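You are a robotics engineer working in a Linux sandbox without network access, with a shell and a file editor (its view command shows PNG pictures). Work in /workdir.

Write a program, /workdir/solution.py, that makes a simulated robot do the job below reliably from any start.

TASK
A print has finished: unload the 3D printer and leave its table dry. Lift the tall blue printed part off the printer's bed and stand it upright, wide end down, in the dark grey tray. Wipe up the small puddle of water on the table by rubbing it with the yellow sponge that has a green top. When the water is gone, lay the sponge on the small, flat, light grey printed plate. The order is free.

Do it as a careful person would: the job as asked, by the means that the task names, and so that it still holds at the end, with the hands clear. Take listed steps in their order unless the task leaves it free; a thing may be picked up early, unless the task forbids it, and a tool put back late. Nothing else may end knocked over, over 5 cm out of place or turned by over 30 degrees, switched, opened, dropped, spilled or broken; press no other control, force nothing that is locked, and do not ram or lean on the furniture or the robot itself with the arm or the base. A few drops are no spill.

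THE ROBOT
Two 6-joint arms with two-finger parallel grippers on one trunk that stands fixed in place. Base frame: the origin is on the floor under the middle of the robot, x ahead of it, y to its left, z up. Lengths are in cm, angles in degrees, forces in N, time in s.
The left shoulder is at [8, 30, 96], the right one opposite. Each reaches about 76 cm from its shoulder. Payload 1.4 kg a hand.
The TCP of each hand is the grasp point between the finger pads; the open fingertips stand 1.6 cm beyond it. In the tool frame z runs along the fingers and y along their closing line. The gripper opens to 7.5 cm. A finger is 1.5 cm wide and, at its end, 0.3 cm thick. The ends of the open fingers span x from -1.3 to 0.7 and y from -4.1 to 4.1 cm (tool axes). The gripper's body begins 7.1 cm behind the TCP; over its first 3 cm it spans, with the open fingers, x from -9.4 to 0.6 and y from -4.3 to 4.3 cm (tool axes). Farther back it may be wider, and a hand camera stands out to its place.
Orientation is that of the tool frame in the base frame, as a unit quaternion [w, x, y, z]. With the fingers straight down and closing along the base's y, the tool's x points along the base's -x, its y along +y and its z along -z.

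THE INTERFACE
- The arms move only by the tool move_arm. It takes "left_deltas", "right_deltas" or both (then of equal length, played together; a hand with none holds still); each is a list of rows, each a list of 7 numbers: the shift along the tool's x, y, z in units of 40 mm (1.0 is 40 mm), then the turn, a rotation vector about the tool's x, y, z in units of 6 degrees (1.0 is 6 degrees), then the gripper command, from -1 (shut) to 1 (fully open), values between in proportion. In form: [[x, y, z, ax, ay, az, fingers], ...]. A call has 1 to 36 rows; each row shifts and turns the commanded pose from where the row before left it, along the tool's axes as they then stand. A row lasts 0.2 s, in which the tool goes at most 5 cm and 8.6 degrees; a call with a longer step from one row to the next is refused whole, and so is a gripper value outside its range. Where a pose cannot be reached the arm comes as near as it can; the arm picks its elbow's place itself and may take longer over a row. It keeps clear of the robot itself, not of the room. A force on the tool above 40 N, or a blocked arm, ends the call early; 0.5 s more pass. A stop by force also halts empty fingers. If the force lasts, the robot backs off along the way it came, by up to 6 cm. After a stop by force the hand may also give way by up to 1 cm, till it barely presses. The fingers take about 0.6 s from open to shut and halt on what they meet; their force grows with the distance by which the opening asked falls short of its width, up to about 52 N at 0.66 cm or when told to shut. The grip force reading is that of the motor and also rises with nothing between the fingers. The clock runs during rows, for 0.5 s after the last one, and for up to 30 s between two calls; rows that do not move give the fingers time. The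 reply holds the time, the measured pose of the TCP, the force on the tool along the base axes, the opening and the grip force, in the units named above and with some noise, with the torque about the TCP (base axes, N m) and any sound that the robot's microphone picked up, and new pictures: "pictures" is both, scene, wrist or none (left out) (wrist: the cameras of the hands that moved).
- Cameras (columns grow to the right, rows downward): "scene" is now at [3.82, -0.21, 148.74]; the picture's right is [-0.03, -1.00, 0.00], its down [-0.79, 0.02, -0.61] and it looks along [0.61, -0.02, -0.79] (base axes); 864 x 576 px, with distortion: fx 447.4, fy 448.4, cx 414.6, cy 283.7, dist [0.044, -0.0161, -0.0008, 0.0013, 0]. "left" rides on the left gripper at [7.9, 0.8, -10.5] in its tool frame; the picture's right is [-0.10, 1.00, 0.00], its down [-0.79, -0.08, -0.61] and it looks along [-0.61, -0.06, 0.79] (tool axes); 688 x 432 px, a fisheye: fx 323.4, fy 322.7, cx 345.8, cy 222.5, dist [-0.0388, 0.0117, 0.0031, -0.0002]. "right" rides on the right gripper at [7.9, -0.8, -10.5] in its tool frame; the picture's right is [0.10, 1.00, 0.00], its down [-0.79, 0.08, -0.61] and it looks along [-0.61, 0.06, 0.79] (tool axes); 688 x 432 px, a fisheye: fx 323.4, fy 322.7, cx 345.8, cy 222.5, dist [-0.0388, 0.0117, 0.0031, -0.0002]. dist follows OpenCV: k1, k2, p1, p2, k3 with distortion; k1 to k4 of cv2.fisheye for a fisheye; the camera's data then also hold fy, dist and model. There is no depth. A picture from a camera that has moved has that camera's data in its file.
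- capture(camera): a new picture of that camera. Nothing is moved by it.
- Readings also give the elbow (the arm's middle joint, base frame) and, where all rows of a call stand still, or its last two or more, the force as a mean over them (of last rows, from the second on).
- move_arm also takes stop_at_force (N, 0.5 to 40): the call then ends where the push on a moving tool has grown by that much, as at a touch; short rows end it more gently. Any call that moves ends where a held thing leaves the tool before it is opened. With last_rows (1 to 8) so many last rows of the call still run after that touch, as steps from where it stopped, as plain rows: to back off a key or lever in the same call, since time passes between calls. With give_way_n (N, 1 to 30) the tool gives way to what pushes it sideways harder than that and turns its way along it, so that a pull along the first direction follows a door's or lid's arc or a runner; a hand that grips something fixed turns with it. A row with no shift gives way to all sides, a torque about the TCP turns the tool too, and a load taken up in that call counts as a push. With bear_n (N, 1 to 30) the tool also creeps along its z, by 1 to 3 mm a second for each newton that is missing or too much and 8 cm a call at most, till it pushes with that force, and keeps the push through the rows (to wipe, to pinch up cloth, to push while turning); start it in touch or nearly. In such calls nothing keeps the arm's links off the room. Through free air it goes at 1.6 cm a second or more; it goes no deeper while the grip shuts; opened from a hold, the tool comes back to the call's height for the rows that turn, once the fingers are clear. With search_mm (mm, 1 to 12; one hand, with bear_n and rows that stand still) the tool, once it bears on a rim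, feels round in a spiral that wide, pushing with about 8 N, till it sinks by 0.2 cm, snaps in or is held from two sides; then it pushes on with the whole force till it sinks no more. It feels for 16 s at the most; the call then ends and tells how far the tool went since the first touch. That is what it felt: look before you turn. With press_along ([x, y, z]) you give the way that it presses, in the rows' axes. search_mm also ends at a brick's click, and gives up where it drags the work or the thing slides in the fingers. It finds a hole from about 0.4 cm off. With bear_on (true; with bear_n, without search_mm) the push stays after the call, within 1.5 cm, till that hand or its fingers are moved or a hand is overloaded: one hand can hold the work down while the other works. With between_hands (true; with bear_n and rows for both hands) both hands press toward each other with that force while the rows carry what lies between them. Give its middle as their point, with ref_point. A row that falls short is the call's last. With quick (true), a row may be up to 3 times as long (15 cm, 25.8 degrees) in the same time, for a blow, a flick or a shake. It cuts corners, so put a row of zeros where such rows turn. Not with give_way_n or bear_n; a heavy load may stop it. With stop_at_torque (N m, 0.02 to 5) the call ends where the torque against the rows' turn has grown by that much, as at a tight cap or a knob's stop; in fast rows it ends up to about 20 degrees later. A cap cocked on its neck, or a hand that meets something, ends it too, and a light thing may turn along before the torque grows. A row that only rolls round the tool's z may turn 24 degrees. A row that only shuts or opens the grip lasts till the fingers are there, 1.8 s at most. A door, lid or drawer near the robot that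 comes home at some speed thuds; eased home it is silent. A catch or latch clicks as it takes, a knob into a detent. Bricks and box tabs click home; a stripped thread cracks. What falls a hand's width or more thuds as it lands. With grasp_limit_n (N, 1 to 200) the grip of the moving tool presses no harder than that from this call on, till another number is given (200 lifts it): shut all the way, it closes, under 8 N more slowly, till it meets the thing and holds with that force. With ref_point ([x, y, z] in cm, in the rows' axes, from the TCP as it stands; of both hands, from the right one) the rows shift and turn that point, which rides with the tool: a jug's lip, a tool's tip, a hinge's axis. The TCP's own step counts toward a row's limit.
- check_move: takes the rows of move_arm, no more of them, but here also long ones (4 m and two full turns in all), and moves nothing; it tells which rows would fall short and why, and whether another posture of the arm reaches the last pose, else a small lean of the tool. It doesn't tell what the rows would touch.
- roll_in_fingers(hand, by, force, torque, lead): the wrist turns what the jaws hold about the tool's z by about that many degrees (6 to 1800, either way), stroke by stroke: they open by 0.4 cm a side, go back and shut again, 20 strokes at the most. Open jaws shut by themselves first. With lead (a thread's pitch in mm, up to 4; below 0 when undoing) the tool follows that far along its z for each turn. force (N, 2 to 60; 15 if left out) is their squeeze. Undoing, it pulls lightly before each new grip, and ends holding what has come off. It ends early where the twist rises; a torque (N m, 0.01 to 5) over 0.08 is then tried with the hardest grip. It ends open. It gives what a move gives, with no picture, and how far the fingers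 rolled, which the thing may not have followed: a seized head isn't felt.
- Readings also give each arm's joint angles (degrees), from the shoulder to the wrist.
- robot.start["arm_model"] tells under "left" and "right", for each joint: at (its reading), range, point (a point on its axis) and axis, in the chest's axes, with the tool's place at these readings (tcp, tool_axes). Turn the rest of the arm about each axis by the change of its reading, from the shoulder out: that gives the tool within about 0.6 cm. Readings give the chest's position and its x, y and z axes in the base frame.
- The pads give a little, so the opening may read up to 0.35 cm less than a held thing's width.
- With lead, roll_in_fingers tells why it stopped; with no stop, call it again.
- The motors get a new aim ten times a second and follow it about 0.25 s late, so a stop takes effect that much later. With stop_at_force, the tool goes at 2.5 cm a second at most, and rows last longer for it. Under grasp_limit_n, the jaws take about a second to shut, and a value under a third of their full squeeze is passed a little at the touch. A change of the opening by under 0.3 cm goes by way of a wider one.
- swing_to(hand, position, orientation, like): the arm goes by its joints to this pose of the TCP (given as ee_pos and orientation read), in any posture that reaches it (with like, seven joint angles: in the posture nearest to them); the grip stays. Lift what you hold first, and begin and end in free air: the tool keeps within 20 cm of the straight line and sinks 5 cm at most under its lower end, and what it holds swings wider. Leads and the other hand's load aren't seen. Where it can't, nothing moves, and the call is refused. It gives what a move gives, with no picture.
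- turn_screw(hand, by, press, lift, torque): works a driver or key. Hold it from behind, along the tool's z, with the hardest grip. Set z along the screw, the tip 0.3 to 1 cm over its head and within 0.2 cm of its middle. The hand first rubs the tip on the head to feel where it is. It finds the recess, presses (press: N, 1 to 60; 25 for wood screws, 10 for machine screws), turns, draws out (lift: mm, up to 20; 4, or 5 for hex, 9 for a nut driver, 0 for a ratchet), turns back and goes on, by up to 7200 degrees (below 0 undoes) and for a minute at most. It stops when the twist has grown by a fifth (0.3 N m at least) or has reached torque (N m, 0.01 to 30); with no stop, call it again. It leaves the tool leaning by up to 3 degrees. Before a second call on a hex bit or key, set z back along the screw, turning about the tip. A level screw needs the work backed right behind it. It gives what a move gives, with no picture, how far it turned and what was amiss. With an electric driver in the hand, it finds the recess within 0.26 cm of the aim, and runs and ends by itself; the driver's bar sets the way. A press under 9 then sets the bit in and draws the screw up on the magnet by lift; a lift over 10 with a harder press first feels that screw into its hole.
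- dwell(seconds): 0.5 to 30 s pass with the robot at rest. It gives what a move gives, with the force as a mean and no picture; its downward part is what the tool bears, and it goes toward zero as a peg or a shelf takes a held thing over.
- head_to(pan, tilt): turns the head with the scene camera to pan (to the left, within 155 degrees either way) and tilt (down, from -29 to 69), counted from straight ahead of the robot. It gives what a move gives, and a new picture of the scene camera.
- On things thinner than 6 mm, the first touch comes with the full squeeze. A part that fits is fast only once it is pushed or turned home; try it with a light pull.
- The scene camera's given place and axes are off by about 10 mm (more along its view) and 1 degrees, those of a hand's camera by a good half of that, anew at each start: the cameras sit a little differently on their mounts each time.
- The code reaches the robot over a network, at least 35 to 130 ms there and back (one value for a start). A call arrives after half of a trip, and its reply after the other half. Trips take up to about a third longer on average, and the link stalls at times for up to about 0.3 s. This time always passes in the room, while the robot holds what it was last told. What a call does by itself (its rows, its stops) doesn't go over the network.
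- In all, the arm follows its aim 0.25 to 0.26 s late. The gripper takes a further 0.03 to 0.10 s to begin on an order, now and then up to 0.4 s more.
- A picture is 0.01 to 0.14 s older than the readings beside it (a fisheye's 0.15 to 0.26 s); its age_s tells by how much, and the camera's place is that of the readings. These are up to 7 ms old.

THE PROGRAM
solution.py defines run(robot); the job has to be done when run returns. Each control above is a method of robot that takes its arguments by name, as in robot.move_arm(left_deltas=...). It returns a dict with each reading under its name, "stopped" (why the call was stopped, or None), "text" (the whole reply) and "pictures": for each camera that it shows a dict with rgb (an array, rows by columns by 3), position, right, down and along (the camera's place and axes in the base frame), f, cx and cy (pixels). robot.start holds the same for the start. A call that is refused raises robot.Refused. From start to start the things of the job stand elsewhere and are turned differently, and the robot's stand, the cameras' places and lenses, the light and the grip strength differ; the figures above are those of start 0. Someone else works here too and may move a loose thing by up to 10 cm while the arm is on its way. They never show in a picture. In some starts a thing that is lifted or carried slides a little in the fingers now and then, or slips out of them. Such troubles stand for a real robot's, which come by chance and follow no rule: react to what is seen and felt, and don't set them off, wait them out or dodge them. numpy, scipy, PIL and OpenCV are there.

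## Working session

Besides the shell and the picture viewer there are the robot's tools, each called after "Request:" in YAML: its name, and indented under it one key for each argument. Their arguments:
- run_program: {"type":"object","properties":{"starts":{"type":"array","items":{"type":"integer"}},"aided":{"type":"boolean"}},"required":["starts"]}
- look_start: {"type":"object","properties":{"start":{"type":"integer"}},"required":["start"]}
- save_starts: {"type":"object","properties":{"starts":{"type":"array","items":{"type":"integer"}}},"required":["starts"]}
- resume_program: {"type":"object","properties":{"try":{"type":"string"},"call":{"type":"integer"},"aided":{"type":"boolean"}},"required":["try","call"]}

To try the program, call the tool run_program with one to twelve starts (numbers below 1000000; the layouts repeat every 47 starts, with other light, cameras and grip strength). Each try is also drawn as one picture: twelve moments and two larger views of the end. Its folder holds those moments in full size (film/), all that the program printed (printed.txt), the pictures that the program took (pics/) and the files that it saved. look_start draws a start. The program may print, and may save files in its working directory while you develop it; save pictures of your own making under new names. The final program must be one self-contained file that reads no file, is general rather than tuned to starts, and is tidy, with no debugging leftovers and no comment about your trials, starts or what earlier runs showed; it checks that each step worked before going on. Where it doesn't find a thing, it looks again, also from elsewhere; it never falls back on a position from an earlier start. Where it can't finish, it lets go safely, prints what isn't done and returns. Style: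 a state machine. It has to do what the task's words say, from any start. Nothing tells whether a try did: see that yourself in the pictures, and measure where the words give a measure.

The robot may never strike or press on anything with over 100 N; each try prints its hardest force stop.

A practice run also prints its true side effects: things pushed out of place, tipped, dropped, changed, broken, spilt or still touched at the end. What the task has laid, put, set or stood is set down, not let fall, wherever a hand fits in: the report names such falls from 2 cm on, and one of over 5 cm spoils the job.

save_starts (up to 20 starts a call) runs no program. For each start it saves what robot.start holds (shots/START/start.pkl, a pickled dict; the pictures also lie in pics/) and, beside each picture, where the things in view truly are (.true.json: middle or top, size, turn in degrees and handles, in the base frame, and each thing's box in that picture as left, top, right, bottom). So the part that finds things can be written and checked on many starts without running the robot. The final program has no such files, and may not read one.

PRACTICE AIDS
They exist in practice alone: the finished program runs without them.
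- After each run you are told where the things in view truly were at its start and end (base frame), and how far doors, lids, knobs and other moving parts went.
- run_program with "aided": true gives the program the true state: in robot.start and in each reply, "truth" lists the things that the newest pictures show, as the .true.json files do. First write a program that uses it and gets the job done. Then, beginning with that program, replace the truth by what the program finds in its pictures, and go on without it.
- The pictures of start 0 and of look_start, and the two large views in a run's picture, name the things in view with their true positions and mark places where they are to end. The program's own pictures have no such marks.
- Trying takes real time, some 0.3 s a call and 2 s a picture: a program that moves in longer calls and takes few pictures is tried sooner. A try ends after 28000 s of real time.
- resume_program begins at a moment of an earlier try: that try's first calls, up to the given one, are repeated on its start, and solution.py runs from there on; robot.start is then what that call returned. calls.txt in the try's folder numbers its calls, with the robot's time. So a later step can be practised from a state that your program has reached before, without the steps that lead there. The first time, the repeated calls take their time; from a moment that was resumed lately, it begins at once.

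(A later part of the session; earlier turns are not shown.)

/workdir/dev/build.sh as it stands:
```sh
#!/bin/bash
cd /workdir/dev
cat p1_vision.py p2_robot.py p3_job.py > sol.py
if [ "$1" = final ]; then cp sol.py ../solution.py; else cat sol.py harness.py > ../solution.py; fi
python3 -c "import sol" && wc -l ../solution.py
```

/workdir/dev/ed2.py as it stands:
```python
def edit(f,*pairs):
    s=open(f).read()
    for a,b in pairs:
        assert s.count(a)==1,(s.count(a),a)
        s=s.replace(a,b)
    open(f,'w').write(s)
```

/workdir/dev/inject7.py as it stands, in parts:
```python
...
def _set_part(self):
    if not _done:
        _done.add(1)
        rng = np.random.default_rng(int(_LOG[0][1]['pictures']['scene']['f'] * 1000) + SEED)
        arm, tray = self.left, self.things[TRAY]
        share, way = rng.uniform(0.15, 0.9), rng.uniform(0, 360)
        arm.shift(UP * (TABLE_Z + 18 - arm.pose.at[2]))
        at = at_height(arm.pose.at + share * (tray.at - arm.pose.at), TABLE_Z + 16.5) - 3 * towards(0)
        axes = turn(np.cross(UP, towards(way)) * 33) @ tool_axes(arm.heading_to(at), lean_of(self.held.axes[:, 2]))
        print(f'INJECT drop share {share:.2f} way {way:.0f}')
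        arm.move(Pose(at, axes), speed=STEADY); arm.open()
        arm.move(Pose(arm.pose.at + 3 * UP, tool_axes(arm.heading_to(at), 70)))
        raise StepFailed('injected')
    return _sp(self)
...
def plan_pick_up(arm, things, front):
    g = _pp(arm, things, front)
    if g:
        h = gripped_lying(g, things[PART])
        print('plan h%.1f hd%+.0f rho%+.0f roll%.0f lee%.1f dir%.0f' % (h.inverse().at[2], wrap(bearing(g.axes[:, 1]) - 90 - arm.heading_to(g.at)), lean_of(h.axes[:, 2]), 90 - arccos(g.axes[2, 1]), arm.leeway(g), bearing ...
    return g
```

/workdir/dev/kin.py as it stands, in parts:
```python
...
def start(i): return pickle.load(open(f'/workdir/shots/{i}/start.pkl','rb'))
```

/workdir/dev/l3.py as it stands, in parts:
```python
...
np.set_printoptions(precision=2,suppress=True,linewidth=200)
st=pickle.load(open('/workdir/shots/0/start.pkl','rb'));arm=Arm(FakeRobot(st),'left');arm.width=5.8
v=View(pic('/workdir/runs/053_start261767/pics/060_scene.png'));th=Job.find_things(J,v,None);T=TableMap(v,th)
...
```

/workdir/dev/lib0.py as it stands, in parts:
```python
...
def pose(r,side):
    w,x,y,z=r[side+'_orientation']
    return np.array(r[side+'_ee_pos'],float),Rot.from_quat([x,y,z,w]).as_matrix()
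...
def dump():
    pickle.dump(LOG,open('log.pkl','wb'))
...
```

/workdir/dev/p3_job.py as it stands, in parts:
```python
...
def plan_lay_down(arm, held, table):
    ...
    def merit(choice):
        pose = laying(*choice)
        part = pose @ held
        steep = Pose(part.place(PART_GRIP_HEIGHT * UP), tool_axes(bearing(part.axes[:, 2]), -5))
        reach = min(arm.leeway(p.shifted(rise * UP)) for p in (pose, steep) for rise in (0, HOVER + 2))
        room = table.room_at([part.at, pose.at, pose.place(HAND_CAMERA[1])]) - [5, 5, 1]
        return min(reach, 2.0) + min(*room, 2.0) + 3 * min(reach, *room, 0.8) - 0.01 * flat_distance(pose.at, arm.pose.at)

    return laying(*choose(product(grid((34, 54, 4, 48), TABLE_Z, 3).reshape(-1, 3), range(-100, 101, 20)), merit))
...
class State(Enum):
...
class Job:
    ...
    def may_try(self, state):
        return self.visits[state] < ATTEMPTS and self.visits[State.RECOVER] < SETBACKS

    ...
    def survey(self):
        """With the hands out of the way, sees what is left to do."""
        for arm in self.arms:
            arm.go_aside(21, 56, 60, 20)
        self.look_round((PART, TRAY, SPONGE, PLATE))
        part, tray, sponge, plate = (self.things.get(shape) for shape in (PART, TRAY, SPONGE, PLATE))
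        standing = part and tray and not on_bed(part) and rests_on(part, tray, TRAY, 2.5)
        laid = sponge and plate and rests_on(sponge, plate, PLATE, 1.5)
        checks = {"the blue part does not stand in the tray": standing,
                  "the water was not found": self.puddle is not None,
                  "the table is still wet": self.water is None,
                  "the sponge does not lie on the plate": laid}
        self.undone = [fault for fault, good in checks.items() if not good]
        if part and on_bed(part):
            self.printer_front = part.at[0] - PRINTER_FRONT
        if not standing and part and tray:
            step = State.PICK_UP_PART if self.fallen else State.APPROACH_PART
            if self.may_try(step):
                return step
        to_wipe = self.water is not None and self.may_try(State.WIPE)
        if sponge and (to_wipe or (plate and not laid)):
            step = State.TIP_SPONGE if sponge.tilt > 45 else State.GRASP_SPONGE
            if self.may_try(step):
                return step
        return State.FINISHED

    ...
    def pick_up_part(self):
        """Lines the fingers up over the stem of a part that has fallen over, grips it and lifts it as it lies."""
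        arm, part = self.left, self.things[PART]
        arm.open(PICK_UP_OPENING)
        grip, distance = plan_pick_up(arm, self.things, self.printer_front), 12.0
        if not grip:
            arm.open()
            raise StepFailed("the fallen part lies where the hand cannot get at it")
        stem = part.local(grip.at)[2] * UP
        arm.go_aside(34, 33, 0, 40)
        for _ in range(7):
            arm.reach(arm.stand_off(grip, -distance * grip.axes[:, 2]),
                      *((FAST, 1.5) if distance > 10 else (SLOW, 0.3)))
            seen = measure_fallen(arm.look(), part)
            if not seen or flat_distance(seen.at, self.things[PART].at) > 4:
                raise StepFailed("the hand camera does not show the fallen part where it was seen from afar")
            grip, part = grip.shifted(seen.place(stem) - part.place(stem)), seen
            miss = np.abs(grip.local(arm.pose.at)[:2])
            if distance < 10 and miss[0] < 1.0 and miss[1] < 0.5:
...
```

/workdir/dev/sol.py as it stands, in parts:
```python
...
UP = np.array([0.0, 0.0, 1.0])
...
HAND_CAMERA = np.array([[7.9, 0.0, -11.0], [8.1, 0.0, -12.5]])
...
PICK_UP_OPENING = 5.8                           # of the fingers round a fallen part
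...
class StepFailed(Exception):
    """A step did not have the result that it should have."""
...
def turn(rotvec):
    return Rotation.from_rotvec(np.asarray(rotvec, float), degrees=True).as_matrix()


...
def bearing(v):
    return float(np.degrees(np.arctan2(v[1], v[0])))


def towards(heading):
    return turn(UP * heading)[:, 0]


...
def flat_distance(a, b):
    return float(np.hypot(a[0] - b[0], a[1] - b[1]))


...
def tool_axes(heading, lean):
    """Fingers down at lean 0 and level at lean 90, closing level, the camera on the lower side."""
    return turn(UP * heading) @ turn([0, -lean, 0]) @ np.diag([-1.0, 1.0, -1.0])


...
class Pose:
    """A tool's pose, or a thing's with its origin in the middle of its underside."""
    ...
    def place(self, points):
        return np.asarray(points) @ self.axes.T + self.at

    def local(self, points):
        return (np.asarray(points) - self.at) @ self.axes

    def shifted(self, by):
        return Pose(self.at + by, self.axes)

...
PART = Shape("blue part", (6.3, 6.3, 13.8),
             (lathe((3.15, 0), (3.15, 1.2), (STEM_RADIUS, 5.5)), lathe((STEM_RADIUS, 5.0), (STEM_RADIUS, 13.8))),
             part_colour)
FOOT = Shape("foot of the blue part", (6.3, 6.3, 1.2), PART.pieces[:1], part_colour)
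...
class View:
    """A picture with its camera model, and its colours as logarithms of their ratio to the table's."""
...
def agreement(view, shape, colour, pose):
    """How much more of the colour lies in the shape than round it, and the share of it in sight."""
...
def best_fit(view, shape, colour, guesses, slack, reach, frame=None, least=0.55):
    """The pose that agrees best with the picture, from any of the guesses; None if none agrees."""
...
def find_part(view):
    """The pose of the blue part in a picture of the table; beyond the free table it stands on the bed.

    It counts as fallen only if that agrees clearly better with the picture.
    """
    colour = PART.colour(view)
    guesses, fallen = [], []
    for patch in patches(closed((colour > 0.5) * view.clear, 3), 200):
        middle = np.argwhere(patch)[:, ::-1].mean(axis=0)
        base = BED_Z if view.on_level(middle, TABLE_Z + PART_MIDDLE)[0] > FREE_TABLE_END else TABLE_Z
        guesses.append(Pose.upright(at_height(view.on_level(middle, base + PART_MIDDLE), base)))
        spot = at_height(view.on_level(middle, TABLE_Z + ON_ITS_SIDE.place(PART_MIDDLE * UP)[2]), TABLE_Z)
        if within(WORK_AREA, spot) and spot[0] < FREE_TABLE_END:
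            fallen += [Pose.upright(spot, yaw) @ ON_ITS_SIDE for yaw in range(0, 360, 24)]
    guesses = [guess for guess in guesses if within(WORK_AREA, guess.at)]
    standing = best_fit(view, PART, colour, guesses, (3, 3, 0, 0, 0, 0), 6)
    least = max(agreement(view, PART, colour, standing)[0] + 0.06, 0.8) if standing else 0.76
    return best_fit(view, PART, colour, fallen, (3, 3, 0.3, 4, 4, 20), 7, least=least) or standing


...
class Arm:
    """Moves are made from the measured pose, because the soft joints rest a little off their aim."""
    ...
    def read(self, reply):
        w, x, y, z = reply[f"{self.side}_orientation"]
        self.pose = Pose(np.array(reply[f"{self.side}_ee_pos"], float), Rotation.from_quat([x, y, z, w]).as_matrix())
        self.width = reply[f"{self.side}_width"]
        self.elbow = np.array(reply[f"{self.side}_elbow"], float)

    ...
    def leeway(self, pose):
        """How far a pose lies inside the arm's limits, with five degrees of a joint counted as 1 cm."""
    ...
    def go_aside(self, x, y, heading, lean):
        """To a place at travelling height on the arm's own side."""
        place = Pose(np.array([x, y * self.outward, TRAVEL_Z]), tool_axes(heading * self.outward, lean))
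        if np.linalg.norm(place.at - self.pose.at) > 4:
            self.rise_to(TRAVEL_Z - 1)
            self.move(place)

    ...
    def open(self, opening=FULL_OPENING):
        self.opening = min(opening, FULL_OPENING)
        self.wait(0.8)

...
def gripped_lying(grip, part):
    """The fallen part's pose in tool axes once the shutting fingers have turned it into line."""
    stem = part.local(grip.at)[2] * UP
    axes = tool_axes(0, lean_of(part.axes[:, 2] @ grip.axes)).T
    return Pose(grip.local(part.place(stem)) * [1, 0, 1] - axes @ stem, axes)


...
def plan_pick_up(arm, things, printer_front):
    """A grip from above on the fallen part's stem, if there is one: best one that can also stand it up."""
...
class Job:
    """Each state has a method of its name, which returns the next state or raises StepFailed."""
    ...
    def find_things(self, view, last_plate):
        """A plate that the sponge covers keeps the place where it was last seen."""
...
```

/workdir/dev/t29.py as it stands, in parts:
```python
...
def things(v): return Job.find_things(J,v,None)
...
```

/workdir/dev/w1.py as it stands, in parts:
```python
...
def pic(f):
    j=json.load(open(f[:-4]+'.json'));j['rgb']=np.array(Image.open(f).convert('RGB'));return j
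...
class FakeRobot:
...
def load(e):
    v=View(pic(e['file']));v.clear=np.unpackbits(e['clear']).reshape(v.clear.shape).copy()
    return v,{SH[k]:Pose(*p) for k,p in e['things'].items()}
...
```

```bash
cd /workdir/dev; grep -v '^  #' ../runs/057_start3/trace.txt | head -60; ls ../runs/057_start3/pics | tail; grep -n '^  #' ../runs/057_start3/trace.txt | tail -8
```

```text
== PREPARE
    corr [array([-0.24,  0.5 ,  0.91]), array([-0.23,  0.33,  0.07])]
== SURVEY
    fit blue part head: mid [ 80.47  25.36 105.8 ] yaw -0 tilt [0. 0.] agr 0.82/1.00 truth [81.0, 23.9, 105.8] -90.0 0
    fit blue part head: NONE of 15 truth [81.0, 23.9, 105.8] -90.0 0
    fit sponge head: mid [ 57.06 -43.22  91.6 ] yaw -178 tilt [-0. -0.] agr 0.92/1.00 truth [56.8, -45.2, 91.6]  
    fit tray head: mid [65.47  3.11 91.4 ] yaw 103 tilt [-0.  0.] agr 0.89/1.00 truth [65.2, 1.6, 91.4] 103.0 0
    fit plate head: mid [50.95 -3.86 90.7 ] yaw 94 tilt [0. 0.] agr 0.93/1.00 truth [51.0, -5.2, 90.7] -86.0 0
    water (array([ 56.95, -18.42,  90.  ]), 23.9375) ['the blue part does not stand in the tray', 'the table is still wet', 'the sponge does not lie on the plate'] headcorr [0. 0. 0.] [0. 0. 0.]
== APPROACH_PART
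    fit blue part hand: mid [ 81.29  23.73 105.41] yaw -0 tilt [-3.3  0.2] agr 0.90/1.00 truth [81.0, 23.9, 105.8] -90.0 0
    fit blue part hand: mid [ 81.1   23.39 105.36] yaw -0 tilt [-3.1  1.1] agr 0.92/1.00 truth [81.0, 23.9, 105.8] -90.0 0
    fit blue part hand: mid [ 81.16  23.22 105.46] yaw -0 tilt [-2.7  1.5] agr 0.91/1.00 truth [81.0, 23.9, 105.8] -90.0 0
== GRASP_PART
    fit blue part hand: mid [ 81.05  23.19 105.42] yaw -0 tilt [-3.   1.7] agr 0.90/1.00 truth [81.0, 23.9, 105.8] -90.0 0
    held at [11.34 -0.62 -2.24] lean 101.6
== LIFT_PART
    fit blue part hand: mid [ 80.36  23.24 107.79] yaw -0 tilt [-1.  -0.9] agr 0.96/0.71 truth [80.3, 23.9, 107.9] -89.0 2
    fit blue part hand: mid [ 79.09  23.45 112.73] yaw -0 tilt [-1.7 -4. ] agr 0.96/0.71 truth [79.2, 24.0, 113.0] -89.0 5
    held at [11.44 -0.27 -2.42] lean 101.0
INJECT drop share 0.29 way 328
SET_PART failed: injected
== RECOVER
== SURVEY
    fit blue part head: NONE of 3 truth [67.9, 16.9, 92.4] -123.0 97
    fit blue part head: mid [68.04 18.6  92.11] yaw 143 tilt [47.5 86.3] agr 0.92/1.00 truth [67.9, 16.9, 92.4] -123.0 97
    fit sponge head: mid [ 57.07 -43.21  91.6 ] yaw -178 tilt [-0. -0.] agr 0.91/1.00 truth [56.8, -45.2, 91.6]  
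    fit tray head: mid [65.47  3.15 91.4 ] yaw 103 tilt [-0.  0.] agr 0.88/1.00 truth [65.2, 1.6, 91.4] 103.0 0
    fit plate head: mid [50.94 -3.69 90.7 ] yaw 94 tilt [0. 0.] agr 0.92/1.00 truth [51.0, -5.2, 90.7] -86.0 0
    water (array([ 57.04, -18.49,  90.  ]), 24.4375) ['the blue part does not stand in the tray', 'the table is still wet', 'the sponge does not lie on the plate'] headcorr [0. 0. 0.] [0. 0. 0.]
[[67.9, 16.9, 92.4] tilt 97]
== PICK_UP_PART
plan h7.3 hd-18 rho+142 roll20 lee2.1 dir-29
    part [67.9, 16.9, 92.4] -123.0 97 gf 0.1
    fit blue part hand: mid [68.17 16.89 92.11] yaw 140 tilt [45.7 85.7] agr 0.96/1.00 truth [67.9, 16.9, 92.4] -123.0 97
    part [67.9, 16.9, 92.4] -123.0 97 gf 0.0
    fit blue part hand: mid [68.02 16.72 92.2 ] yaw 144 tilt [45.6 85.4] agr 0.97/1.00 truth [67.9, 16.9, 92.4] -123.0 97
    held at [ 5.66 -0.   -5.1 ] lean 140.9
== TURN_PART
    held at [ 5.66 -0.   -5.1 ] lean 140.9
== PUT_DOWN
    touch_down to [43.   28.   92.83]
    touch 0.29 above expected, height_error 0.10
    release [43.6, 28.8, 92.4] 97 hand [43.36 27.88 93.12] hd -83
    held at [ 5.66 -0.   -5.1 ] lean 140.9
== SURVEY
    fit blue part head: NONE of 3 truth [43.8, 28.9, 92.4] -174.0 97
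    fit blue part head: mid [43.6  30.36 92.52] yaw 109 tilt [107.8  34.6] agr 0.92/1.00 truth [43.8, 28.9, 92.4] -174.0 97
    fit sponge head: mid [ 57.07 -43.21  91.6 ] yaw -178 tilt [-0. -0.] agr 0.91/1.00 truth [56.8, -45.2, 91.6]  
    fit tray head: mid [65.48  3.12 91.4 ] yaw 103 tilt [-0.  0.] agr 0.89/1.00 truth [65.2, 1.6, 91.4] 103.0 0
    fit plate head: mid [50.94 -3.68 90.7 ] yaw 94 tilt [0. 0.] agr 0.92/1.00 truth [51.0, -5.2, 90.7] -86.0 0
    water (array([ 57.02, -18.48,  90.  ]), 24.625) ['the blue part does not stand in the tray', 'the table is still wet', 'the sponge does not lie on the plate'] headcorr [0. 0. 0.] [0. 0. 0.]
[[43.8, 28.9, 92.4] tilt 97]
== PICK_UP_PART
PICK_UP_PART failed: the fallen part lies where the hand cannot get at it
== RECOVER
== SURVEY
    fit blue part head: NONE of 3 truth [43.8, 28.9, 92.4] -174.0 97
    fit blue part head: mid [43.55 30.35 92.59] yaw 108 tilt [107.8  34.5] agr 0.92/1.00 truth [43.8, 28.9, 92.4] -174.0 97
    fit sponge head: mid [ 57.07 -43.22  91.6 ] yaw -178 tilt [-0. -0.] agr 0.92/1.00 truth [56.8, -45.2, 91.6]  
101_scene.json
101_scene.png
107_scene.json
107_scene.png
113_scene.json
113_scene.png
119_scene.json
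119_scene.png
125_scene.json
125_scene.png
182:  #93 t=174.4 l n=6 d=0.0 at=[ 21.04  56.24 103.46] hd=60 lean=20.4 w=7.49 F=[-0.8, 0.2, -0.3]  
183:  #94 t=176.2 r n=6 d=0.0 at=[ 21.45 -55.98 103.06] hd=-59 lean=20.0 w=7.49 F=[0.3, 0.6, -0.1]  
185:  #95 t=177.4 head_to {'pan': 0, 'tilt': 47}
194:  #96 t=181.8 l n=4 d=0.0 at=[ 21.04  56.24 103.46] hd=60 lean=20.4 w=5.79 F=[-0.3, -0.5, 0.1]  
195:  #97 t=184.0 l n=4 d=0.0 at=[ 21.04  56.24 103.46] hd=60 lean=20.4 w=7.49 F=[0.0, 0.0, 0.4]  
198:  #98 t=185.8 l n=6 d=0.0 at=[ 21.04  56.24 103.46] hd=60 lean=20.4 w=7.49 F=[0.2, -1.0, 1.3]  
199:  #99 t=187.6 r n=6 d=0.0 at=[ 21.45 -55.99 103.06] hd=-59 lean=20.0 w=7.49 F=[0.4, 0.1, -0.2]  
201:  #100 t=188.7 head_to {'pan': 0, 'tilt': 47}
```

```bash
cd /workdir/dev; cat > l4.py <<'EOF'
from w1 import *
import sol
np.set_printoptions(precision=2,suppress=True,linewidth=200)
st=pickle.load(open('/workdir/shots/0/start.pkl','rb'));arm=Arm(FakeRobot(st),'left');arm.width=5.8
for n in ('101','107'):
    v=View(pic(f'/workdir/runs/057_start3/pics/{n}_scene.png'));th=Job.find_things(J,v,None)
    p=th[PART];print(p.at,p.axes[:,2],p.tilt, bearing(p.axes[:,2]))
    print(plan_pick_up(arm,th,72.4))
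    part=p;things=th;printer_front=72.4
    edges = np.vstack([pose.place(shape.edges()) for shape, pose in things.items() if shape is not PART])
    foot = np.vstack([FOOT.pieces[0] * [share, share, 1] for share in (0.0, 0.5, 1.0)])
    fingers = np.vstack(arm.fingers())
    tips = [[0.0, side * (arm.width / 2 + 0.2), z] for side in (-1, 1) for z in (-1.0, 1.5)]
    def gripping(height, skew, lean, roll):
        heading = bearing(part.axes[:, 2]) + skew
        return Pose(part.place(height * UP) + (0.4 + 0.04 * abs(roll)) * UP,
                    turn(roll * towards(heading)) @ tool_axes(heading, lean))
    def spare(grip):
        gaps = cdist(grip.place(HAND_CAMERA), edges), cdist(HAND_CAMERA, gripped_lying(grip, part).place(foot))
        return [arm.leeway(grip), arm.leeway(grip.shifted(-5 * grip.axes[:, 2])),
                *map(np.min, gaps),
                cdist(grip.place(tips)[:, :2], edges[:, :2]).min() - 0.5,
                printer_front - grip.place(fingers)[:, 0].max()]
    for sk in (0,180):
      for lean in (-12,-5,2,16,30):
        print(sk,lean,np.array(spare(gripping(11.8,sk,lean,0))))
EOF
python3 l4.py
```

```text
[41.61 36.39 95.31] [ 0.28 -0.88 -0.39] 113.20293503185482 -72.25158278501179
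Pose(at=array([44.92, 26.06, 91.46]), axes=array([[-0.33,  0.94,  0.1 ],
       [ 0.92,  0.3 ,  0.25],
       [ 0.2 ,  0.17, -0.96]]))
0 -12 [ 2.14 -0.34 26.36  6.51 17.36 18.9 ]
0 -5 [ 3.07  0.76 27.37  5.24 17.48 19.11]
0 2 [ 3.93  1.72 28.3   3.83 17.51 19.36]
0 16 [ 5.43  3.3  29.86  1.64 17.16 19.98]
0 30 [ 6.71  4.47 31.02  2.   16.83 20.73]
180 -12 [ 1.47  1.8  17.61 13.86 17.26 22.38]
180 -5 [ 0.94  1.07 16.15 14.58 17.43 22.12]
180 2 [ 0.36  0.31 14.69 15.27 17.53 21.86]
180 16 [-0.97 -1.34 11.87 16.55 17.29 21.35]
180 30 [-2.58 -3.21  9.49 17.65 17.07 20.89]
[43.35 37.26 92.72] [ 0.1  -0.99 -0.13] 97.36283358017762 -84.02700855205451
Pose(at=array([44.56, 25.62, 92.01]), axes=array([[-0.14,  0.98,  0.15],
       [ 0.97,  0.1 ,  0.22],
       [ 0.2 ,  0.17, -0.96]]))
0 -12 [ 2.86  0.5  26.04  9.56 16.57 21.16]
0 -5 [ 3.39  1.12 26.94  8.23 16.67 21.23]
0 2 [ 3.86  1.63 27.75  6.9  16.7  21.31]
0 16 [ 4.55  2.34 29.13  4.24 16.38 21.53]
0 30 [ 4.92  2.57 30.14  1.73 16.08 21.78]
180 -12 [ 3.81  2.58 18.47 15.54 16.47 22.35]
180 -5 [ 3.23  2.25 17.25 16.19 16.63 22.26]
180 2 [ 2.63  1.8  16.04 16.81 16.72 22.17]
180 16 [ 1.31  0.54 13.79 17.88 16.5  22.  ]
180 30 [-0.28 -1.28 11.99 18.75 16.3  21.84]
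```

```bash
cd /workdir/dev; cat ed2.py; for s in 4 9 15 18 29 30; do echo "--- $s"; grep -v '^  #' ../runs/057_start$s/trace.txt | sed -n '/INJECT/,$p' | head -12 | cut -c1-170; done
```

```text
def edit(f,*pairs):
    s=open(f).read()
    for a,b in pairs:
        assert s.count(a)==1,(s.count(a),a)
        s=s.replace(a,b)
    open(f,'w').write(s)
--- 4
INJECT drop share 0.74 way 14
SET_PART failed: injected
== RECOVER
== SURVEY
    fit blue part head: NONE of 3 truth [65.2, 1.9, 92.8] -124.0 97
    fit blue part head: mid [66.31  0.86 92.63] yaw 145 tilt [53.6 81.6] agr 0.87/1.00 truth [65.2, 1.9, 92.8] -124.0 97
    fit sponge head: mid [ 39.7  -33.57  91.6 ] yaw 167 tilt [-0. -0.] agr 0.84/1.00 truth [39.9, -32.0, 91.6]  
    fit tray head: mid [64.85  0.3  91.4 ] yaw 116 tilt [-0.  0.] agr 0.85/0.69 truth [63.9, 1.4, 91.4] -63.0 0
    fit plate head: mid [ 45.66 -11.07  90.7 ] yaw 66 tilt [0. 0.] agr 0.94/1.00 truth [45.4, -10.1, 90.7] -113.0 0
    water (array([ 57.25, -21.44,  90.  ]), 24.75) ['the blue part does not stand in the tray', 'the table is still wet', 'the sponge does not lie on the plate'] headcorr
[[65.2, 1.9, 92.8] tilt 97]
== PICK_UP_PART
--- 9
INJECT drop share 0.81 way 224
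SET_PART failed: injected
== RECOVER
== SURVEY
    fit blue part head: NONE of 2 truth [68.0, -7.9, 94.0] 26.0 86
    fit blue part head: mid [69.52 -6.85 92.42] yaw -22 tilt [76.7 45.4] agr 0.89/1.00 truth [68.0, -7.9, 94.0] 26.0 86
    fit sponge head: mid [ 57.02 -30.09  91.6 ] yaw 77 tilt [-0. -0.] agr 0.90/1.00 truth [57.0, -31.5, 91.6]  
    fit tray head: mid [66.38 -1.98 91.4 ] yaw 89 tilt [-0. -0.] agr 0.86/0.71 truth [66.3, -2.9, 91.4] 88.0 0
    fit plate head: mid [41.89 -4.22 90.7 ] yaw 28 tilt [0. 0.] agr 0.93/1.00 truth [41.9, -5.2, 90.7] 26.0 0
    water (array([ 57.  , -18.67,  90.  ]), 27.375) ['the blue part does not stand in the tray', 'the table is still wet', 'the sponge does not lie on the plate'] headcor
[[68.0, -7.9, 94.0] tilt 86]
== PICK_UP_PART
--- 15
INJECT drop share 0.84 way 125
SET_PART failed: injected
== RECOVER
== SURVEY
    fit blue part head: NONE of 1 truth [64.1, 1.6, 94.4] -123.0 82
    fit blue part head: mid [64.46  1.92 92.28] yaw -70 tilt [74.5 45.3] agr 0.91/1.00 truth [64.1, 1.6, 94.4] -123.0 82
    fit sponge head: mid [ 40.1  -26.91  91.6 ] yaw 14 tilt [ 0. -0.] agr 0.93/1.00 truth [41.0, -27.4, 91.6]  
    fit tray head: mid [58.64 10.57 91.4 ] yaw 108 tilt [-0.  0.] agr 0.83/0.81 truth [60.1, 10.6, 91.4] -73.0 0
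    fit plate head: mid [36.56 -7.7  90.7 ] yaw 81 tilt [0. 0.] agr 0.93/1.00 truth [37.6, -8.1, 90.7] 79.0 0
    water (array([ 50.6 , -19.42,  90.  ]), 22.6875) ['the blue part does not stand in the tray', 'the table is still wet', 'the sponge does not lie on the plate'] headco
[[64.1, 1.6, 94.4] tilt 82]
== PICK_UP_PART
--- 18
INJECT drop share 0.45 way 238
SET_PART failed: injected
== RECOVER
== SURVEY
    fit blue part head: NONE of 1 truth [71.5, 21.0, 92.4] -19.0 97
    fit blue part head: mid [71.91 19.36 92.38] yaw -122 tilt [-83.5  53.4] agr 0.87/1.00 truth [71.5, 21.0, 92.4] -19.0 97
    fit sponge head: mid [ 41.4  -49.26  91.6 ] yaw 9 tilt [-0. -0.] agr 0.78/1.00 truth [39.6, -45.2, 91.6]  
    fit tray head: mid [ 64.76 -12.67  91.4 ] yaw 12 tilt [ 0. -0.] agr 0.88/1.00 truth [63.1, -10.6, 91.4] -169.0 0
    fit plate head: mid [ 44.34 -24.93  90.7 ] yaw 104 tilt [-0.  0.] agr 0.93/1.00 truth [43.0, -22.4, 90.7] 102.0 0
    water (array([ 58.96, -27.76,  90.  ]), 26.875) ['the blue part does not stand in the tray', 'the table is still wet', 'the sponge does not lie on the plate'] headcor
[[71.5, 21.0, 92.4] tilt 97]
== PICK_UP_PART
--- 29
INJECT drop share 0.22 way 240
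SET_PART failed: injected
== RECOVER
== SURVEY
    fit blue part head: NONE of 1 truth [66.2, 38.9, 92.4] 9.0 97
    fit blue part head: mid [65.28 39.34 92.62] yaw -109 tilt [-91.7  35.1] agr 0.94/1.00 truth [66.2, 38.9, 92.4] 9.0 97
    fit sponge head: mid [ 34.66 -23.52  91.6 ] yaw 120 tilt [-0.  0.] agr 0.76/1.00 truth [35.4, -23.1, 91.6]  
    fit tray head: mid [55.82  1.46 91.4 ] yaw 93 tilt [-0.  0.] agr 0.91/1.00 truth [56.3, 1.5, 91.4] -87.0 0
    fit plate head: mid [36.16  9.71 90.7 ] yaw 71 tilt [0. 0.] agr 0.95/1.00 truth [37.2, 9.6, 90.7] 71.0 0
    water (array([ 51.27, -15.54,  90.  ]), 23.5625) ['the blue part does not stand in the tray', 'the table is still wet', 'the sponge does not lie on the plate'] headco
[[66.2, 38.9, 92.4] tilt 97]
== PICK_UP_PART
--- 30
INJECT drop share 0.29 way 280
SET_PART failed: injected
== RECOVER
== SURVEY
    fit blue part head: NONE of 2 truth [55.8, 38.8, 92.4] 161.0 97
    fit blue part head: mid [55.99 40.28 92.47] yaw -90 tilt [-97.6  -7.4] agr 0.91/1.00 truth [55.8, 38.8, 92.4] 161.0 97
    fit sponge head: mid [ 46.04 -40.34  91.6 ] yaw 148 tilt [-0. -0.] agr 0.86/1.00 truth [45.8, -39.7, 91.6]  
    fit tray head: mid [56.89  3.82 91.4 ] yaw 61 tilt [0. 0.] agr 0.92/1.00 truth [56.5, 3.0, 91.4] -119.0 0
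    fit plate head: mid [38.82 11.44 90.7 ] yaw 95 tilt [-0.  0.] agr 0.94/1.00 truth [39.1, 10.4, 90.7] 95.0 0
    water (array([ 52.13, -14.63,  90.  ]), 25.8125) ['the blue part does not stand in the tray', 'the table is still wet', 'the sponge does not lie on the plate'] headco
[[55.8, 38.8, 92.4] tilt 97]
== PICK_UP_PART
```

```bash
cd /workdir/dev; cat > l5.py <<'EOF'
from w1 import *
from PIL import Image
ims=[]
for s in (4,9,15,18,29,3):
    fs=sorted(glob.glob(f'/workdir/runs/057_start{s}/pics/*scene.png'))
    f=fs[2] if s!=3 else fs[2]
    im=Image.open(f).convert('RGB').crop((100,60,620,400))
    ims.append(im)
W,H=ims[0].size
o=Image.new('RGB',(3*W,2*H))
for k,im in enumerate(ims): o.paste(im,(k%3*W,k//3*H))
o.save('z.jpg',quality=88)
EOF
python3 l5.py
```

```text
(no output)
```

View /workdir/dev/z.jpg

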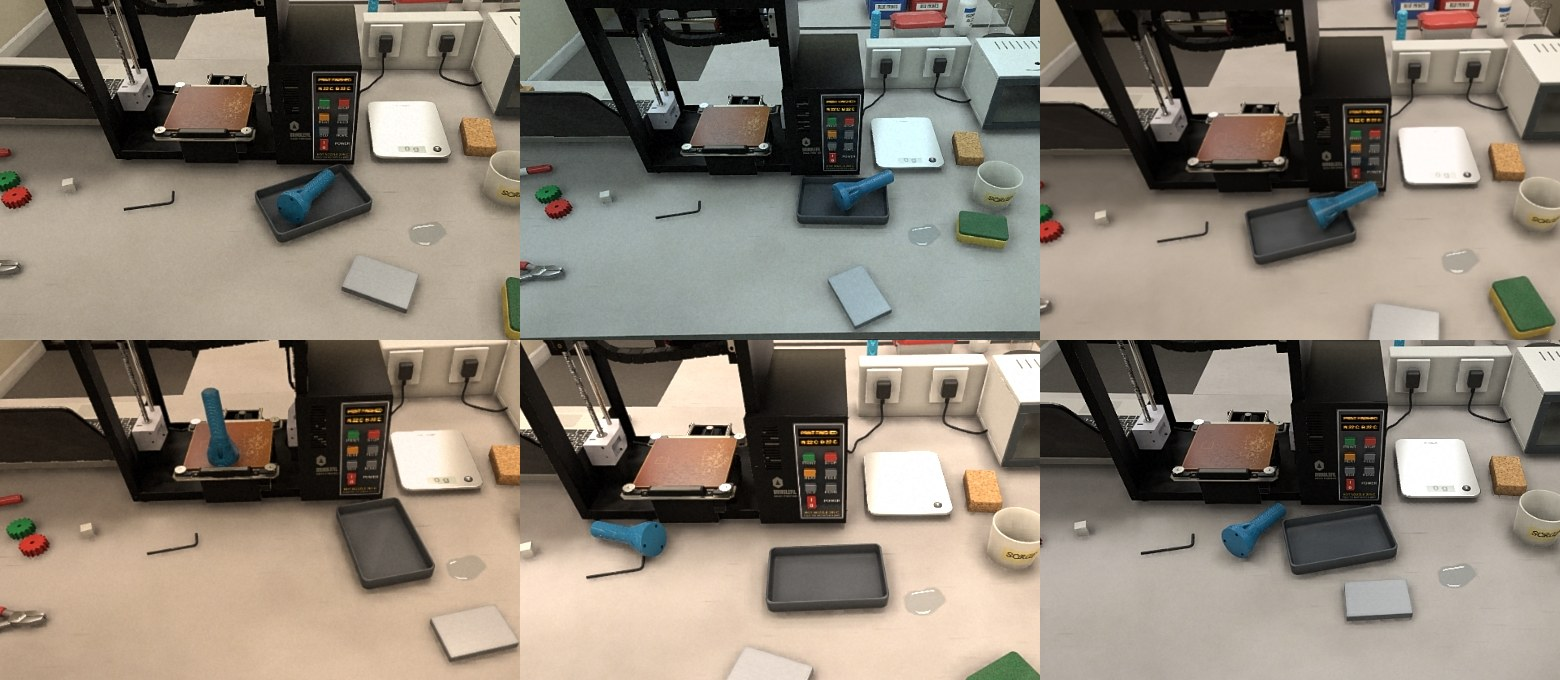

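```bash
cd /workdir/dev; python3 - <<'EOF'
from ed2 import edit
edit('p1_vision.py',
("    return best_fit(view, PART, colour, fallen, (3, 3, 0.3, 4, 4, 20), 7, least=least) or standing",
 "    return best_fit(view, PART, colour, fallen, (3, 3, 0, 0, 0, 20), 7, least=least) or standing"))
EOF
./build.sh final; cp final_v5.py ../solution.py
cat > l6.py <<'EOF'
from w1 import *
import sol
def one(f):
    v=View(pic(f));rec=[]
    bf=sol.best_fit
    def b2(view,shape,colour,guesses,slack,reach,frame=None,least=0.55):
        p=bf(view,shape,colour,guesses,slack,reach,frame,0.2)
        s=agreement(view,shape,colour,p)[0] if p else 0
        rec.append((s,least,p))
        return p if s>least else None
    sol.best_fit=b2
    p=sol.find_part(v);sol.best_fit=bf
    return f,rec[0][0],rec[1][0],rec[1][1],None if p is None else (p.place(PART.middle).round(1).tolist(),round(p.tilt),round(bearing(p.axes[:,2])))
if __name__=='__main__':
    fs=[]
    for d in sorted(glob.glob('/workdir/runs/*')):
        n=int(os.path.basename(d)[:3])
        if n<30: continue
        p=[f for f in sorted(glob.glob(d+'/pics/*scene.png')) if not os.path.basename(f).startswith('000')]
        fs+=p if n<54 else p[:5]
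    fs+=glob.glob('/workdir/shots/*/pics/000_scene.png')
    print(len(fs))
    with Pool() as P: out=P.map(one,fs,4)
    pickle.dump(out,open('l6.pkl','wb'))
EOF
nproc; time timeout 570 python3 l6.py
```

```text
1648 ../solution.py
2
1089
real	8m47.394s
user	16m51.607s
sys	0m5.250s
```

```bash
cd /workdir/dev; python3 - <<'EOF'
import pickle,numpy as np
o=pickle.load(open('l6.pkl','rb'))
print(len(o))
ly=[r for r in o if r[4] and r[4][1]>45]
for r in ly: print(r[0][14:],'%.2f %.2f %.2f'%r[1:4],r[4])
st=[r for r in o if not(r[4] and r[4][1]>45)]
st.sort(key=lambda r:r[3]-r[2])
print()
for r in st[:15]: print(r[0][14:],'%.2f %.2f %.2f'%r[1:4],r[4])
print('none',[(r[0][14:],round(r[1],2)) for r in st if r[4] is None])
EOF
```

```text
1089
042_start256616/pics/051_scene.png 0.39 0.77 0.76 ([73.7, 24.8, 92.4], 97, 8)
053_start261767/pics/060_scene.png 0.00 0.90 0.76 ([60.0, 8.5, 92.4], 97, -41)
053_start261767/pics/061_scene.png 0.00 0.91 0.76 ([60.1, 8.5, 92.4], 97, -41)
053_start261767/pics/062_scene.png 0.38 0.90 0.76 ([59.8, 8.5, 92.4], 97, -42)
053_start261767/pics/063_scene.png 0.00 0.92 0.76 ([60.2, 8.5, 92.4], 97, -42)
053_start261767/pics/099_scene.png 0.00 0.90 0.76 ([60.1, 8.5, 92.4], 97, -42)
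053_start261767/pics/121_scene.png 0.00 0.89 0.76 ([60.0, 8.5, 92.4], 97, -42)
053_start261767/pics/143_scene.png 0.00 0.89 0.76 ([60.0, 8.5, 92.4], 97, -42)
053_start261767/pics/144_scene.png 0.00 0.91 0.76 ([60.1, 8.5, 92.4], 97, -42)
053_start261767/pics/145_scene.png 0.37 0.90 0.76 ([59.8, 8.5, 92.4], 97, -42)
053_start261767/pics/146_scene.png 0.00 0.91 0.76 ([60.3, 8.5, 92.4], 97, -42)
054_start261767/pics/073_scene.png 0.00 0.90 0.76 ([60.0, 8.5, 92.4], 97, -42)
056_start261767/pics/074_scene.png 0.00 0.89 0.76 ([60.0, 8.5, 92.4], 97, -41)
056_start261767/pics/108_scene.png 0.28 0.88 0.76 ([43.5, 28.1, 92.4], 97, -83)
057_start15/pics/048_scene.png 0.00 0.81 0.76 ([64.7, 1.5, 92.4], 97, -51)
057_start15/pics/054_scene.png 0.00 0.81 0.76 ([64.7, 1.5, 92.4], 97, -51)
057_start15/pics/060_scene.png 0.00 0.81 0.76 ([64.7, 1.5, 92.4], 97, -51)
057_start15/pics/066_scene.png 0.00 0.81 0.76 ([64.7, 1.5, 92.4], 97, -51)
057_start18/pics/088_scene.png 0.39 0.87 0.76 ([71.9, 19.4, 92.4], 97, 59)
057_start18/pics/094_scene.png 0.39 0.87 0.76 ([71.9, 19.4, 92.4], 97, 59)
057_start18/pics/100_scene.png 0.39 0.88 0.76 ([71.9, 19.5, 92.4], 97, 59)
057_start29/pics/047_scene.png 0.38 0.93 0.76 ([65.5, 39.5, 92.4], 97, 70)
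057_start29/pics/053_scene.png 0.38 0.93 0.76 ([65.5, 39.5, 92.4], 97, 70)
057_start29/pics/059_scene.png 0.38 0.93 0.76 ([65.5, 39.5, 92.4], 97, 70)
057_start29/pics/065_scene.png 0.38 0.93 0.76 ([65.5, 39.5, 92.4], 97, 70)
057_start3/pics/057_scene.png 0.00 0.91 0.76 ([67.8, 18.5, 92.4], 97, -30)
057_start3/pics/095_scene.png 0.21 0.89 0.76 ([43.7, 30.1, 92.4], 97, -84)
057_start3/pics/101_scene.png 0.00 0.89 0.76 ([43.6, 30.1, 92.4], 97, -84)
057_start3/pics/107_scene.png 0.00 0.89 0.76 ([43.7, 30.1, 92.4], 97, -84)
057_start30/pics/046_scene.png 0.00 0.91 0.76 ([56.0, 40.3, 92.4], 97, 95)
057_start4/pics/072_scene.png 0.36 0.87 0.76 ([66.5, 0.9, 92.4], 97, -34)
057_start4/pics/078_scene.png 0.33 0.86 0.76 ([66.5, 0.9, 92.4], 97, -34)
057_start4/pics/084_scene.png 0.35 0.87 0.76 ([66.5, 0.9, 92.4], 97, -34)
057_start4/pics/090_scene.png 0.34 0.87 0.76 ([66.6, 0.9, 92.4], 97, -34)
057_start9/pics/058_scene.png 0.30 0.87 0.76 ([69.4, -6.7, 92.4], 97, -53)
057_start9/pics/064_scene.png 0.30 0.87 0.76 ([69.4, -6.7, 92.4], 97, -53)
057_start9/pics/070_scene.png 0.27 0.86 0.76 ([69.4, -6.7, 92.4], 97, -53)
057_start9/pics/076_scene.png 0.28 0.86 0.76 ([69.4, -6.7, 92.4], 97, -53)

054_start261767/pics/090_scene.png 0.36 0.75 0.76 None
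053_start256826/pics/050_scene.png 0.38 0.75 0.76 None
051_start171725/pics/042_scene.png 0.55 0.74 0.76 None
042_start639271/pics/054_scene.png 0.47 0.73 0.76 None
037_start3/pics/084_scene.png 0.38 0.73 0.76 None
038_start337830/pics/062_scene.png 0.43 0.73 0.76 None
057_start30/pics/070_scene.png 0.53 0.73 0.76 None
042_start10112/pics/041_scene.png 0.52 0.73 0.76 None
041_start3/pics/050_scene.png 0.38 0.73 0.76 None
035_start3/pics/066_scene.png 0.38 0.72 0.76 None
051_start165458/pics/051_scene.png 0.34 0.72 0.76 None
035_start21/pics/056_scene.png 0.53 0.72 0.76 None
038_start830253/pics/040_scene.png 0.55 0.72 0.76 None
032_start489463/pics/041_scene.png 0.55 0.76 0.80 ([65.0, 29.3, 96.9], 0, 129)
054_start261767/pics/088_scene.png 0.36 0.71 0.76 None
none [('054_start261767/pics/090_scene.png', 0.36), ('053_start256826/pics/050_scene.png', 0.38), ('051_start171725/pics/042_scene.png', 0.55), ('042_start639271/pics/054_scene.png', 0.47), ('037_start3/pics/084_scene.png', 0.38), ('038_start337830/pics/062_scene.png', 0.43), ('057_start30/pics/070_scene.png', 0.53), ('042_start10112/pics/041_scene.png', 0.52), ('041_start3/pics/050_scene.png', 0.38), ('035_start3/pics/066_scene.png', 0.38), ('051_start165458/pics/051_scene.png', 0.34), ('035_start21/pics/056_scene.png', 0.53), ('038_start830253/pics/040_scene.png', 0.55), ('054_start261767/pics/088_scene.png', 0.36), ('055_start261767/pics/090_scene.png', 0.38), ('051_start641901/pics/047_scene.png', 0.32), ('057_start34/pics/067_scene.png', 0.55), ('053_start645140/pics/050_scene.png', 0.3), ('033_start3/pics/068_scene.png', 0.35), ('037_start21/pics/054_scene.png', 0.51), ('051_start645533/pics/040_scene.png', 0.46), ('052_start433156/pics/086_scene.png', 0.27), ('042_start487987/pics/042_scene.png', 0.43), ('042_start433156/pics/065_scene.png',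 0.25), ('053_start788669/pics/051_scene.png', 0.53), ('031_start54/pics/040_scene.png', 0.43), ('037_start40/pics/057_scene.png', 0.54), ('033_start21/pics/057_scene.png', 0.5), ('033_start40/pics/060_scene.png', 0.54), ('052_start524467/pics/065_scene.png', 0.42), ('053_start108759/pics/051_scene.png', 0.4), ('057_start39/pics/076_scene.png', 0.53), ('053_start82729/pics/049_scene.png', 0.45), ('032_start406060/pics/042_scene.png', 0.51), ('038_start132204/pics/043_scene.png', 0.29), ('032_start774174/pics/050_scene.png', 0.49), ('057_start39/pics/080_scene.png', 0.5), ('051_start767160/pics/053_scene.png', 0.5), ('052_start204798/pics/050_scene.png', 0.47), ('031_start406060/pics/042_scene.png', 0.49), ('054_start261767/pics/094_scene.png', 0.32), ('031_start489463/pics/040_scene.png', 0.52), ('054_start261767/pics/092_scene.png', 0.34), ('042_start457096/pics/041_scene.png', 0.35), ('042_start228092/pics/052_scene.png', 0.37), ('038_start281213/pics/050_scene.png', 0.39), ('041_start399979/pics/055_scene.png', 0.49), ('057_start30/pics/073_scene.png', 0.45), ('038_start483055/pics/041_scene.png', 0.43), ('037_start40/pics/174_scene.png', 0.32), ('051_start540217/pics/040_scene.png', 0.42), ('038_start371162/pics/049_scene.png', 0.39), ('038_start399979/pics/055_scene.png', 0.46), ('052_start722614/pics/041_scene.png', 0.45), ('053_start842693/pics/041_scene.png', 0.31), ('051_start797872/pics/040_scene.png', 0.4), ('032_start3065/pics/050_scene.png', 0.45), ('041_start703206/pics/049_scene.png', 0.45), ('042_start233808/pics/040_scene.png', 0.43), ('038_start703206/pics/049_scene.png', 0.45), ('042_start857275/pics/056_scene.png', 0.44), ('037_start40/pics/336_scene.png', 0.46), ('052_start339780/pics/050_scene.png', 0.42), ('038_start385049/pics/040_scene.png', 0.46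), ('051_start684821/pics/041_scene.png', 0.4), ('052_start703206/pics/049_scene.png', 0.42), ('031_start3061/pics/052_scene.png', 0.43), ('052_start427762/pics/041_scene.png', 0.49), ('051_start905113/pics/041_scene.png', 0.5), ('037_start40/pics/219_scene.png', 0.47), ('038_start81278/pics/041_scene.png', 0.42), ('037_start40/pics/381_scene.png', 0.45), ('053_start954021/pics/041_scene.png', 0.42), ('052_start693790/pics/043_scene.png', 0.41), ('037_start40/pics/124_scene.png', 0.33), ('031_start774174/pics/053_scene.png', 0.43), ('038_start830377/pics/040_scene.png', 0.46), ('038_start830377/pics/035_scene.png', 0.46), ('052_start779082/pics/050_scene.png', 0.42), ('053_start876062/pics/040_scene.png', 0.41), ('051_start171725/pics/037_scene.png', 0.45), ('051_start78348/pics/043_scene.png', 0.46), ('057_start0/pics/072_scene.png', 0.28), ('032_start3072/pics/049_scene.png', 0.43), ('053_start374431/pics/041_scene.png', 0.35), ('042_start819013/pics/049_scene.png', 0.35), ('051_start462817/pics/041_scene.png', 0.21), ('038_start382409/pics/050_scene.png', 0.41), ('052_start307725/pics/050_scene.png', 0.4), ('053_start579539/pics/042_scene.png', 0.38), ('052_start374431/pics/041_scene.png', 0.32), ('051_start583652/pics/049_scene.png', 0.42), ('042_start274681/pics/042_scene.png', 0), ('035_start8/pics/057_scene.png', 0.37), ('037_start8/pics/049_scene.png', 0.36), ('057_start0/pics/076_scene.png', 0.29), ('033_start8/pics/057_scene.png', 0.4), ('052_start722614/pics/036_scene.png', 0.42), ('032_start132381/pics/044_scene.png', 0.37), ('042_start487987/pics/037_scene.png', 0.43), ('031_start132381/pics/041_scene.png', 0.33), ('053_start581466/pics/042_scene.png', 0.33), ('052_start307725/pics/045_scene.png', 0.38), ('052_start524467/pics/059_scene.png', 0.4), ('038_start281213/pics/045_scene.png',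 0.41), ('051_start645533/pics/035_scene.png', 0.42), ('031_start132381/pics/036_scene.png', 0.42), ('031_start3061/pics/047_scene.png', 0.41), ('031_start406060/pics/036_scene.png', 0.38), ('031_start489463/pics/036_scene.png', 0.38), ('031_start54/pics/035_scene.png', 0.41), ('031_start774174/pics/048_scene.png', 0.33), ('032_start132381/pics/039_scene.png', 0.41), ('032_start3065/pics/044_scene.png', 0.4), ('032_start3072/pics/044_scene.png', 0.41), ('032_start406060/pics/036_scene.png', 0.38), ('032_start489463/pics/035_scene.png', 0.39), ('032_start774174/pics/045_scene.png', 0.37), ('033_start21/pics/051_scene.png', 0.39), ('033_start3/pics/063_scene.png', 0.37), ('033_start40/pics/055_scene.png', 0.5), ('033_start8/pics/052_scene.png', 0.4), ('035_start21/pics/050_scene.png', 0.41), ('035_start3/pics/061_scene.png', 0.38), ('035_start40/pics/140_scene.png', 0.47), ('035_start8/pics/052_scene.png', 0.44), ('037_start21/pics/048_scene.png', 0.39), ('037_start3/pics/079_scene.png', 0.38), ('037_start40/pics/052_scene.png', 0.47), ('037_start8/pics/044_scene.png', 0.43), ('038_start132204/pics/038_scene.png', 0.45), ('038_start337830/pics/056_scene.png', 0.43), ('038_start371162/pics/044_scene.png', 0.38), ('038_start382409/pics/045_scene.png', 0.37), ('038_start385049/pics/035_scene.png', 0.35), ('038_start399979/pics/016_scene.png', 0), ('038_start399979/pics/017_scene.png', 0), ('038_start399979/pics/050_scene.png', 0.41), ('038_start483055/pics/036_scene.png', 0.37), ('038_start703206/pics/044_scene.png', 0.4), ('038_start81278/pics/036_scene.png', 0.4), ('038_start830253/pics/035_scene.png', 0.42), ('041_start3/pics/045_scene.png', 0.37), ('041_start371162/pics/044_scene.png', 0.4), ('041_start371162/pics/049_scene.png', 0.37), ('041_start399979/pics/016_scene.png',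 0), ('041_start399979/pics/017_scene.png', 0), ('041_start399979/pics/050_scene.png', 0.43), ('041_start703206/pics/044_scene.png', 0.41), ('042_start10112/pics/036_scene.png', 0.52), ('042_start228092/pics/046_scene.png', 0.38), ('042_start233808/pics/035_scene.png', 0.37), ('042_start256616/pics/046_scene.png', 0.35), ('042_start274681/pics/037_scene.png', 0.41), ('042_start433156/pics/060_scene.png', 0.35), ('042_start457096/pics/036_scene.png', 0.36), ('042_start612083/pics/036_scene.png', 0.4), ('042_start639271/pics/049_scene.png', 0.4), ('042_start819013/pics/044_scene.png', 0.44), ('042_start857275/pics/016_scene.png', 0), ('042_start857275/pics/017_scene.png', 0), ('042_start857275/pics/018_scene.png', 0), ('042_start857275/pics/051_scene.png', 0.43), ('051_start165458/pics/045_scene.png', 0.39), ('051_start462817/pics/036_scene.png', 0.43), ('051_start540217/pics/035_scene.png', 0.39), ('051_start583652/pics/044_scene.png', 0.39), ('051_start641901/pics/041_scene.png', 0.38), ('051_start684821/pics/036_scene.png', 0.42), ('051_start767160/pics/048_scene.png', 0.37), ('051_start78348/pics/037_scene.png', 0.46), ('051_start797872/pics/035_scene.png', 0.37), ('051_start905113/pics/036_scene.png', 0.46), ('052_start114208/pics/036_scene.png', 0.39), ('052_start204798/pics/045_scene.png', 0.4), ('052_start339780/pics/045_scene.png', 0.38), ('052_start374431/pics/036_scene.png', 0.43), ('052_start427762/pics/036_scene.png', 0.38), ('052_start433156/pics/081_scene.png', 0.34), ('052_start693790/pics/038_scene.png', 0.44), ('052_start703206/pics/044_scene.png', 0.4), ('052_start779082/pics/044_scene.png', 0.39), ('053_start108759/pics/045_scene.png', 0.38), ('053_start256826/pics/045_scene.png', 0.3), ('053_start261767/pics/048_scene.png', 0.44), ('053_start374431/pics/036_scene.png',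 0.41), ('053_start579539/pics/037_scene.png', 0.42), ('053_start581466/pics/037_scene.png', 0.35), ('053_start645140/pics/044_scene.png', 0.37), ('053_start788669/pics/045_scene.png', 0.38), ('053_start82729/pics/044_scene.png', 0.39), ('053_start842693/pics/036_scene.png', 0.42), ('053_start876062/pics/035_scene.png', 0.44), ('053_start954021/pics/036_scene.png', 0.4)]
```

```bash
cd /workdir/dev; python3 - <<'EOF'
from ed2 import edit
edit('p1_vision.py',
("    least = max(agreement(view, PART, colour, standing)[0] + 0.06, 0.8) if standing else 0.76\n",
 "    least = max(agreement(view, PART, colour, standing)[0] + 0.06 if standing else 0.0, 0.78)\n"))
edit('p3_job.py',
("""        if not standing and part and tray:
            step = State.PICK_UP_PART if self.fallen else State.APPROACH_PART
            if self.may_try(step):
                return step
""","""        if part and tray and not (standing or self.fallen) and self.may_try(State.APPROACH_PART):
            return State.APPROACH_PART
        if self.fallen and tray and self.may_try(State.PICK_UP_PART):
            if plan_pick_up(self.left, self.things, self.printer_front):
                return State.PICK_UP_PART
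            print("The blue part has fallen over where the hand cannot get at it.")
"""),
("""        arm.open(PICK_UP_OPENING)
        grip, distance = plan_pick_up(arm, self.things, self.printer_front), 12.0
        if not grip:
            arm.open()
            raise StepFailed("the fallen part lies where the hand cannot get at it")
        stem = part.local(grip.at)[2] * UP
        arm.go_aside(34, 33, 0, 40)
""","""        grip, distance = plan_pick_up(arm, self.things, self.printer_front), 12.0
        stem = part.local(grip.at)[2] * UP
        arm.go_aside(34, 33, 0, 40)
        arm.open(PICK_UP_OPENING)
"""),
("    tips = [[0.0, side * (arm.width / 2 + 0.2), z] for side","    tips = [[0.0, side * (PICK_UP_OPENING / 2 + 0.2), z] for side"),
("""        return min(reach, 2.0) + min(*room, 2.0) + 3 * min(reach, *room, 0.8) - 0.01 * flat_distance(pose.at, arm.pose.at)
""","""        return (min(reach, 2.0) + min(*room, 2.0) + 3 * min(reach, *room, 0.8)
                - 0.01 * flat_distance(pose.at, arm.pose.at))
"""))
s=open('inject7.py').read()
s=s.replace("share, way = rng.uniform(0.15, 0.9), rng.uniform(0, 360)","share, way = rng.uniform(0.2, 0.6), rng.uniform(0, 360)").replace("* 33)","* 42)").replace("- 3 * towards(0)","- 5 * towards(0)")
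s=s.replace("print('plan h","print('    plan h")
open('inject7.py','w').write(s)
EOF
./build.sh; (cat sol.py harness.py; echo "SEED = 1"; cat inject7.py) > ../solution.py; awk 'length>120' sol.py
```

```text
1759 ../solution.py
```

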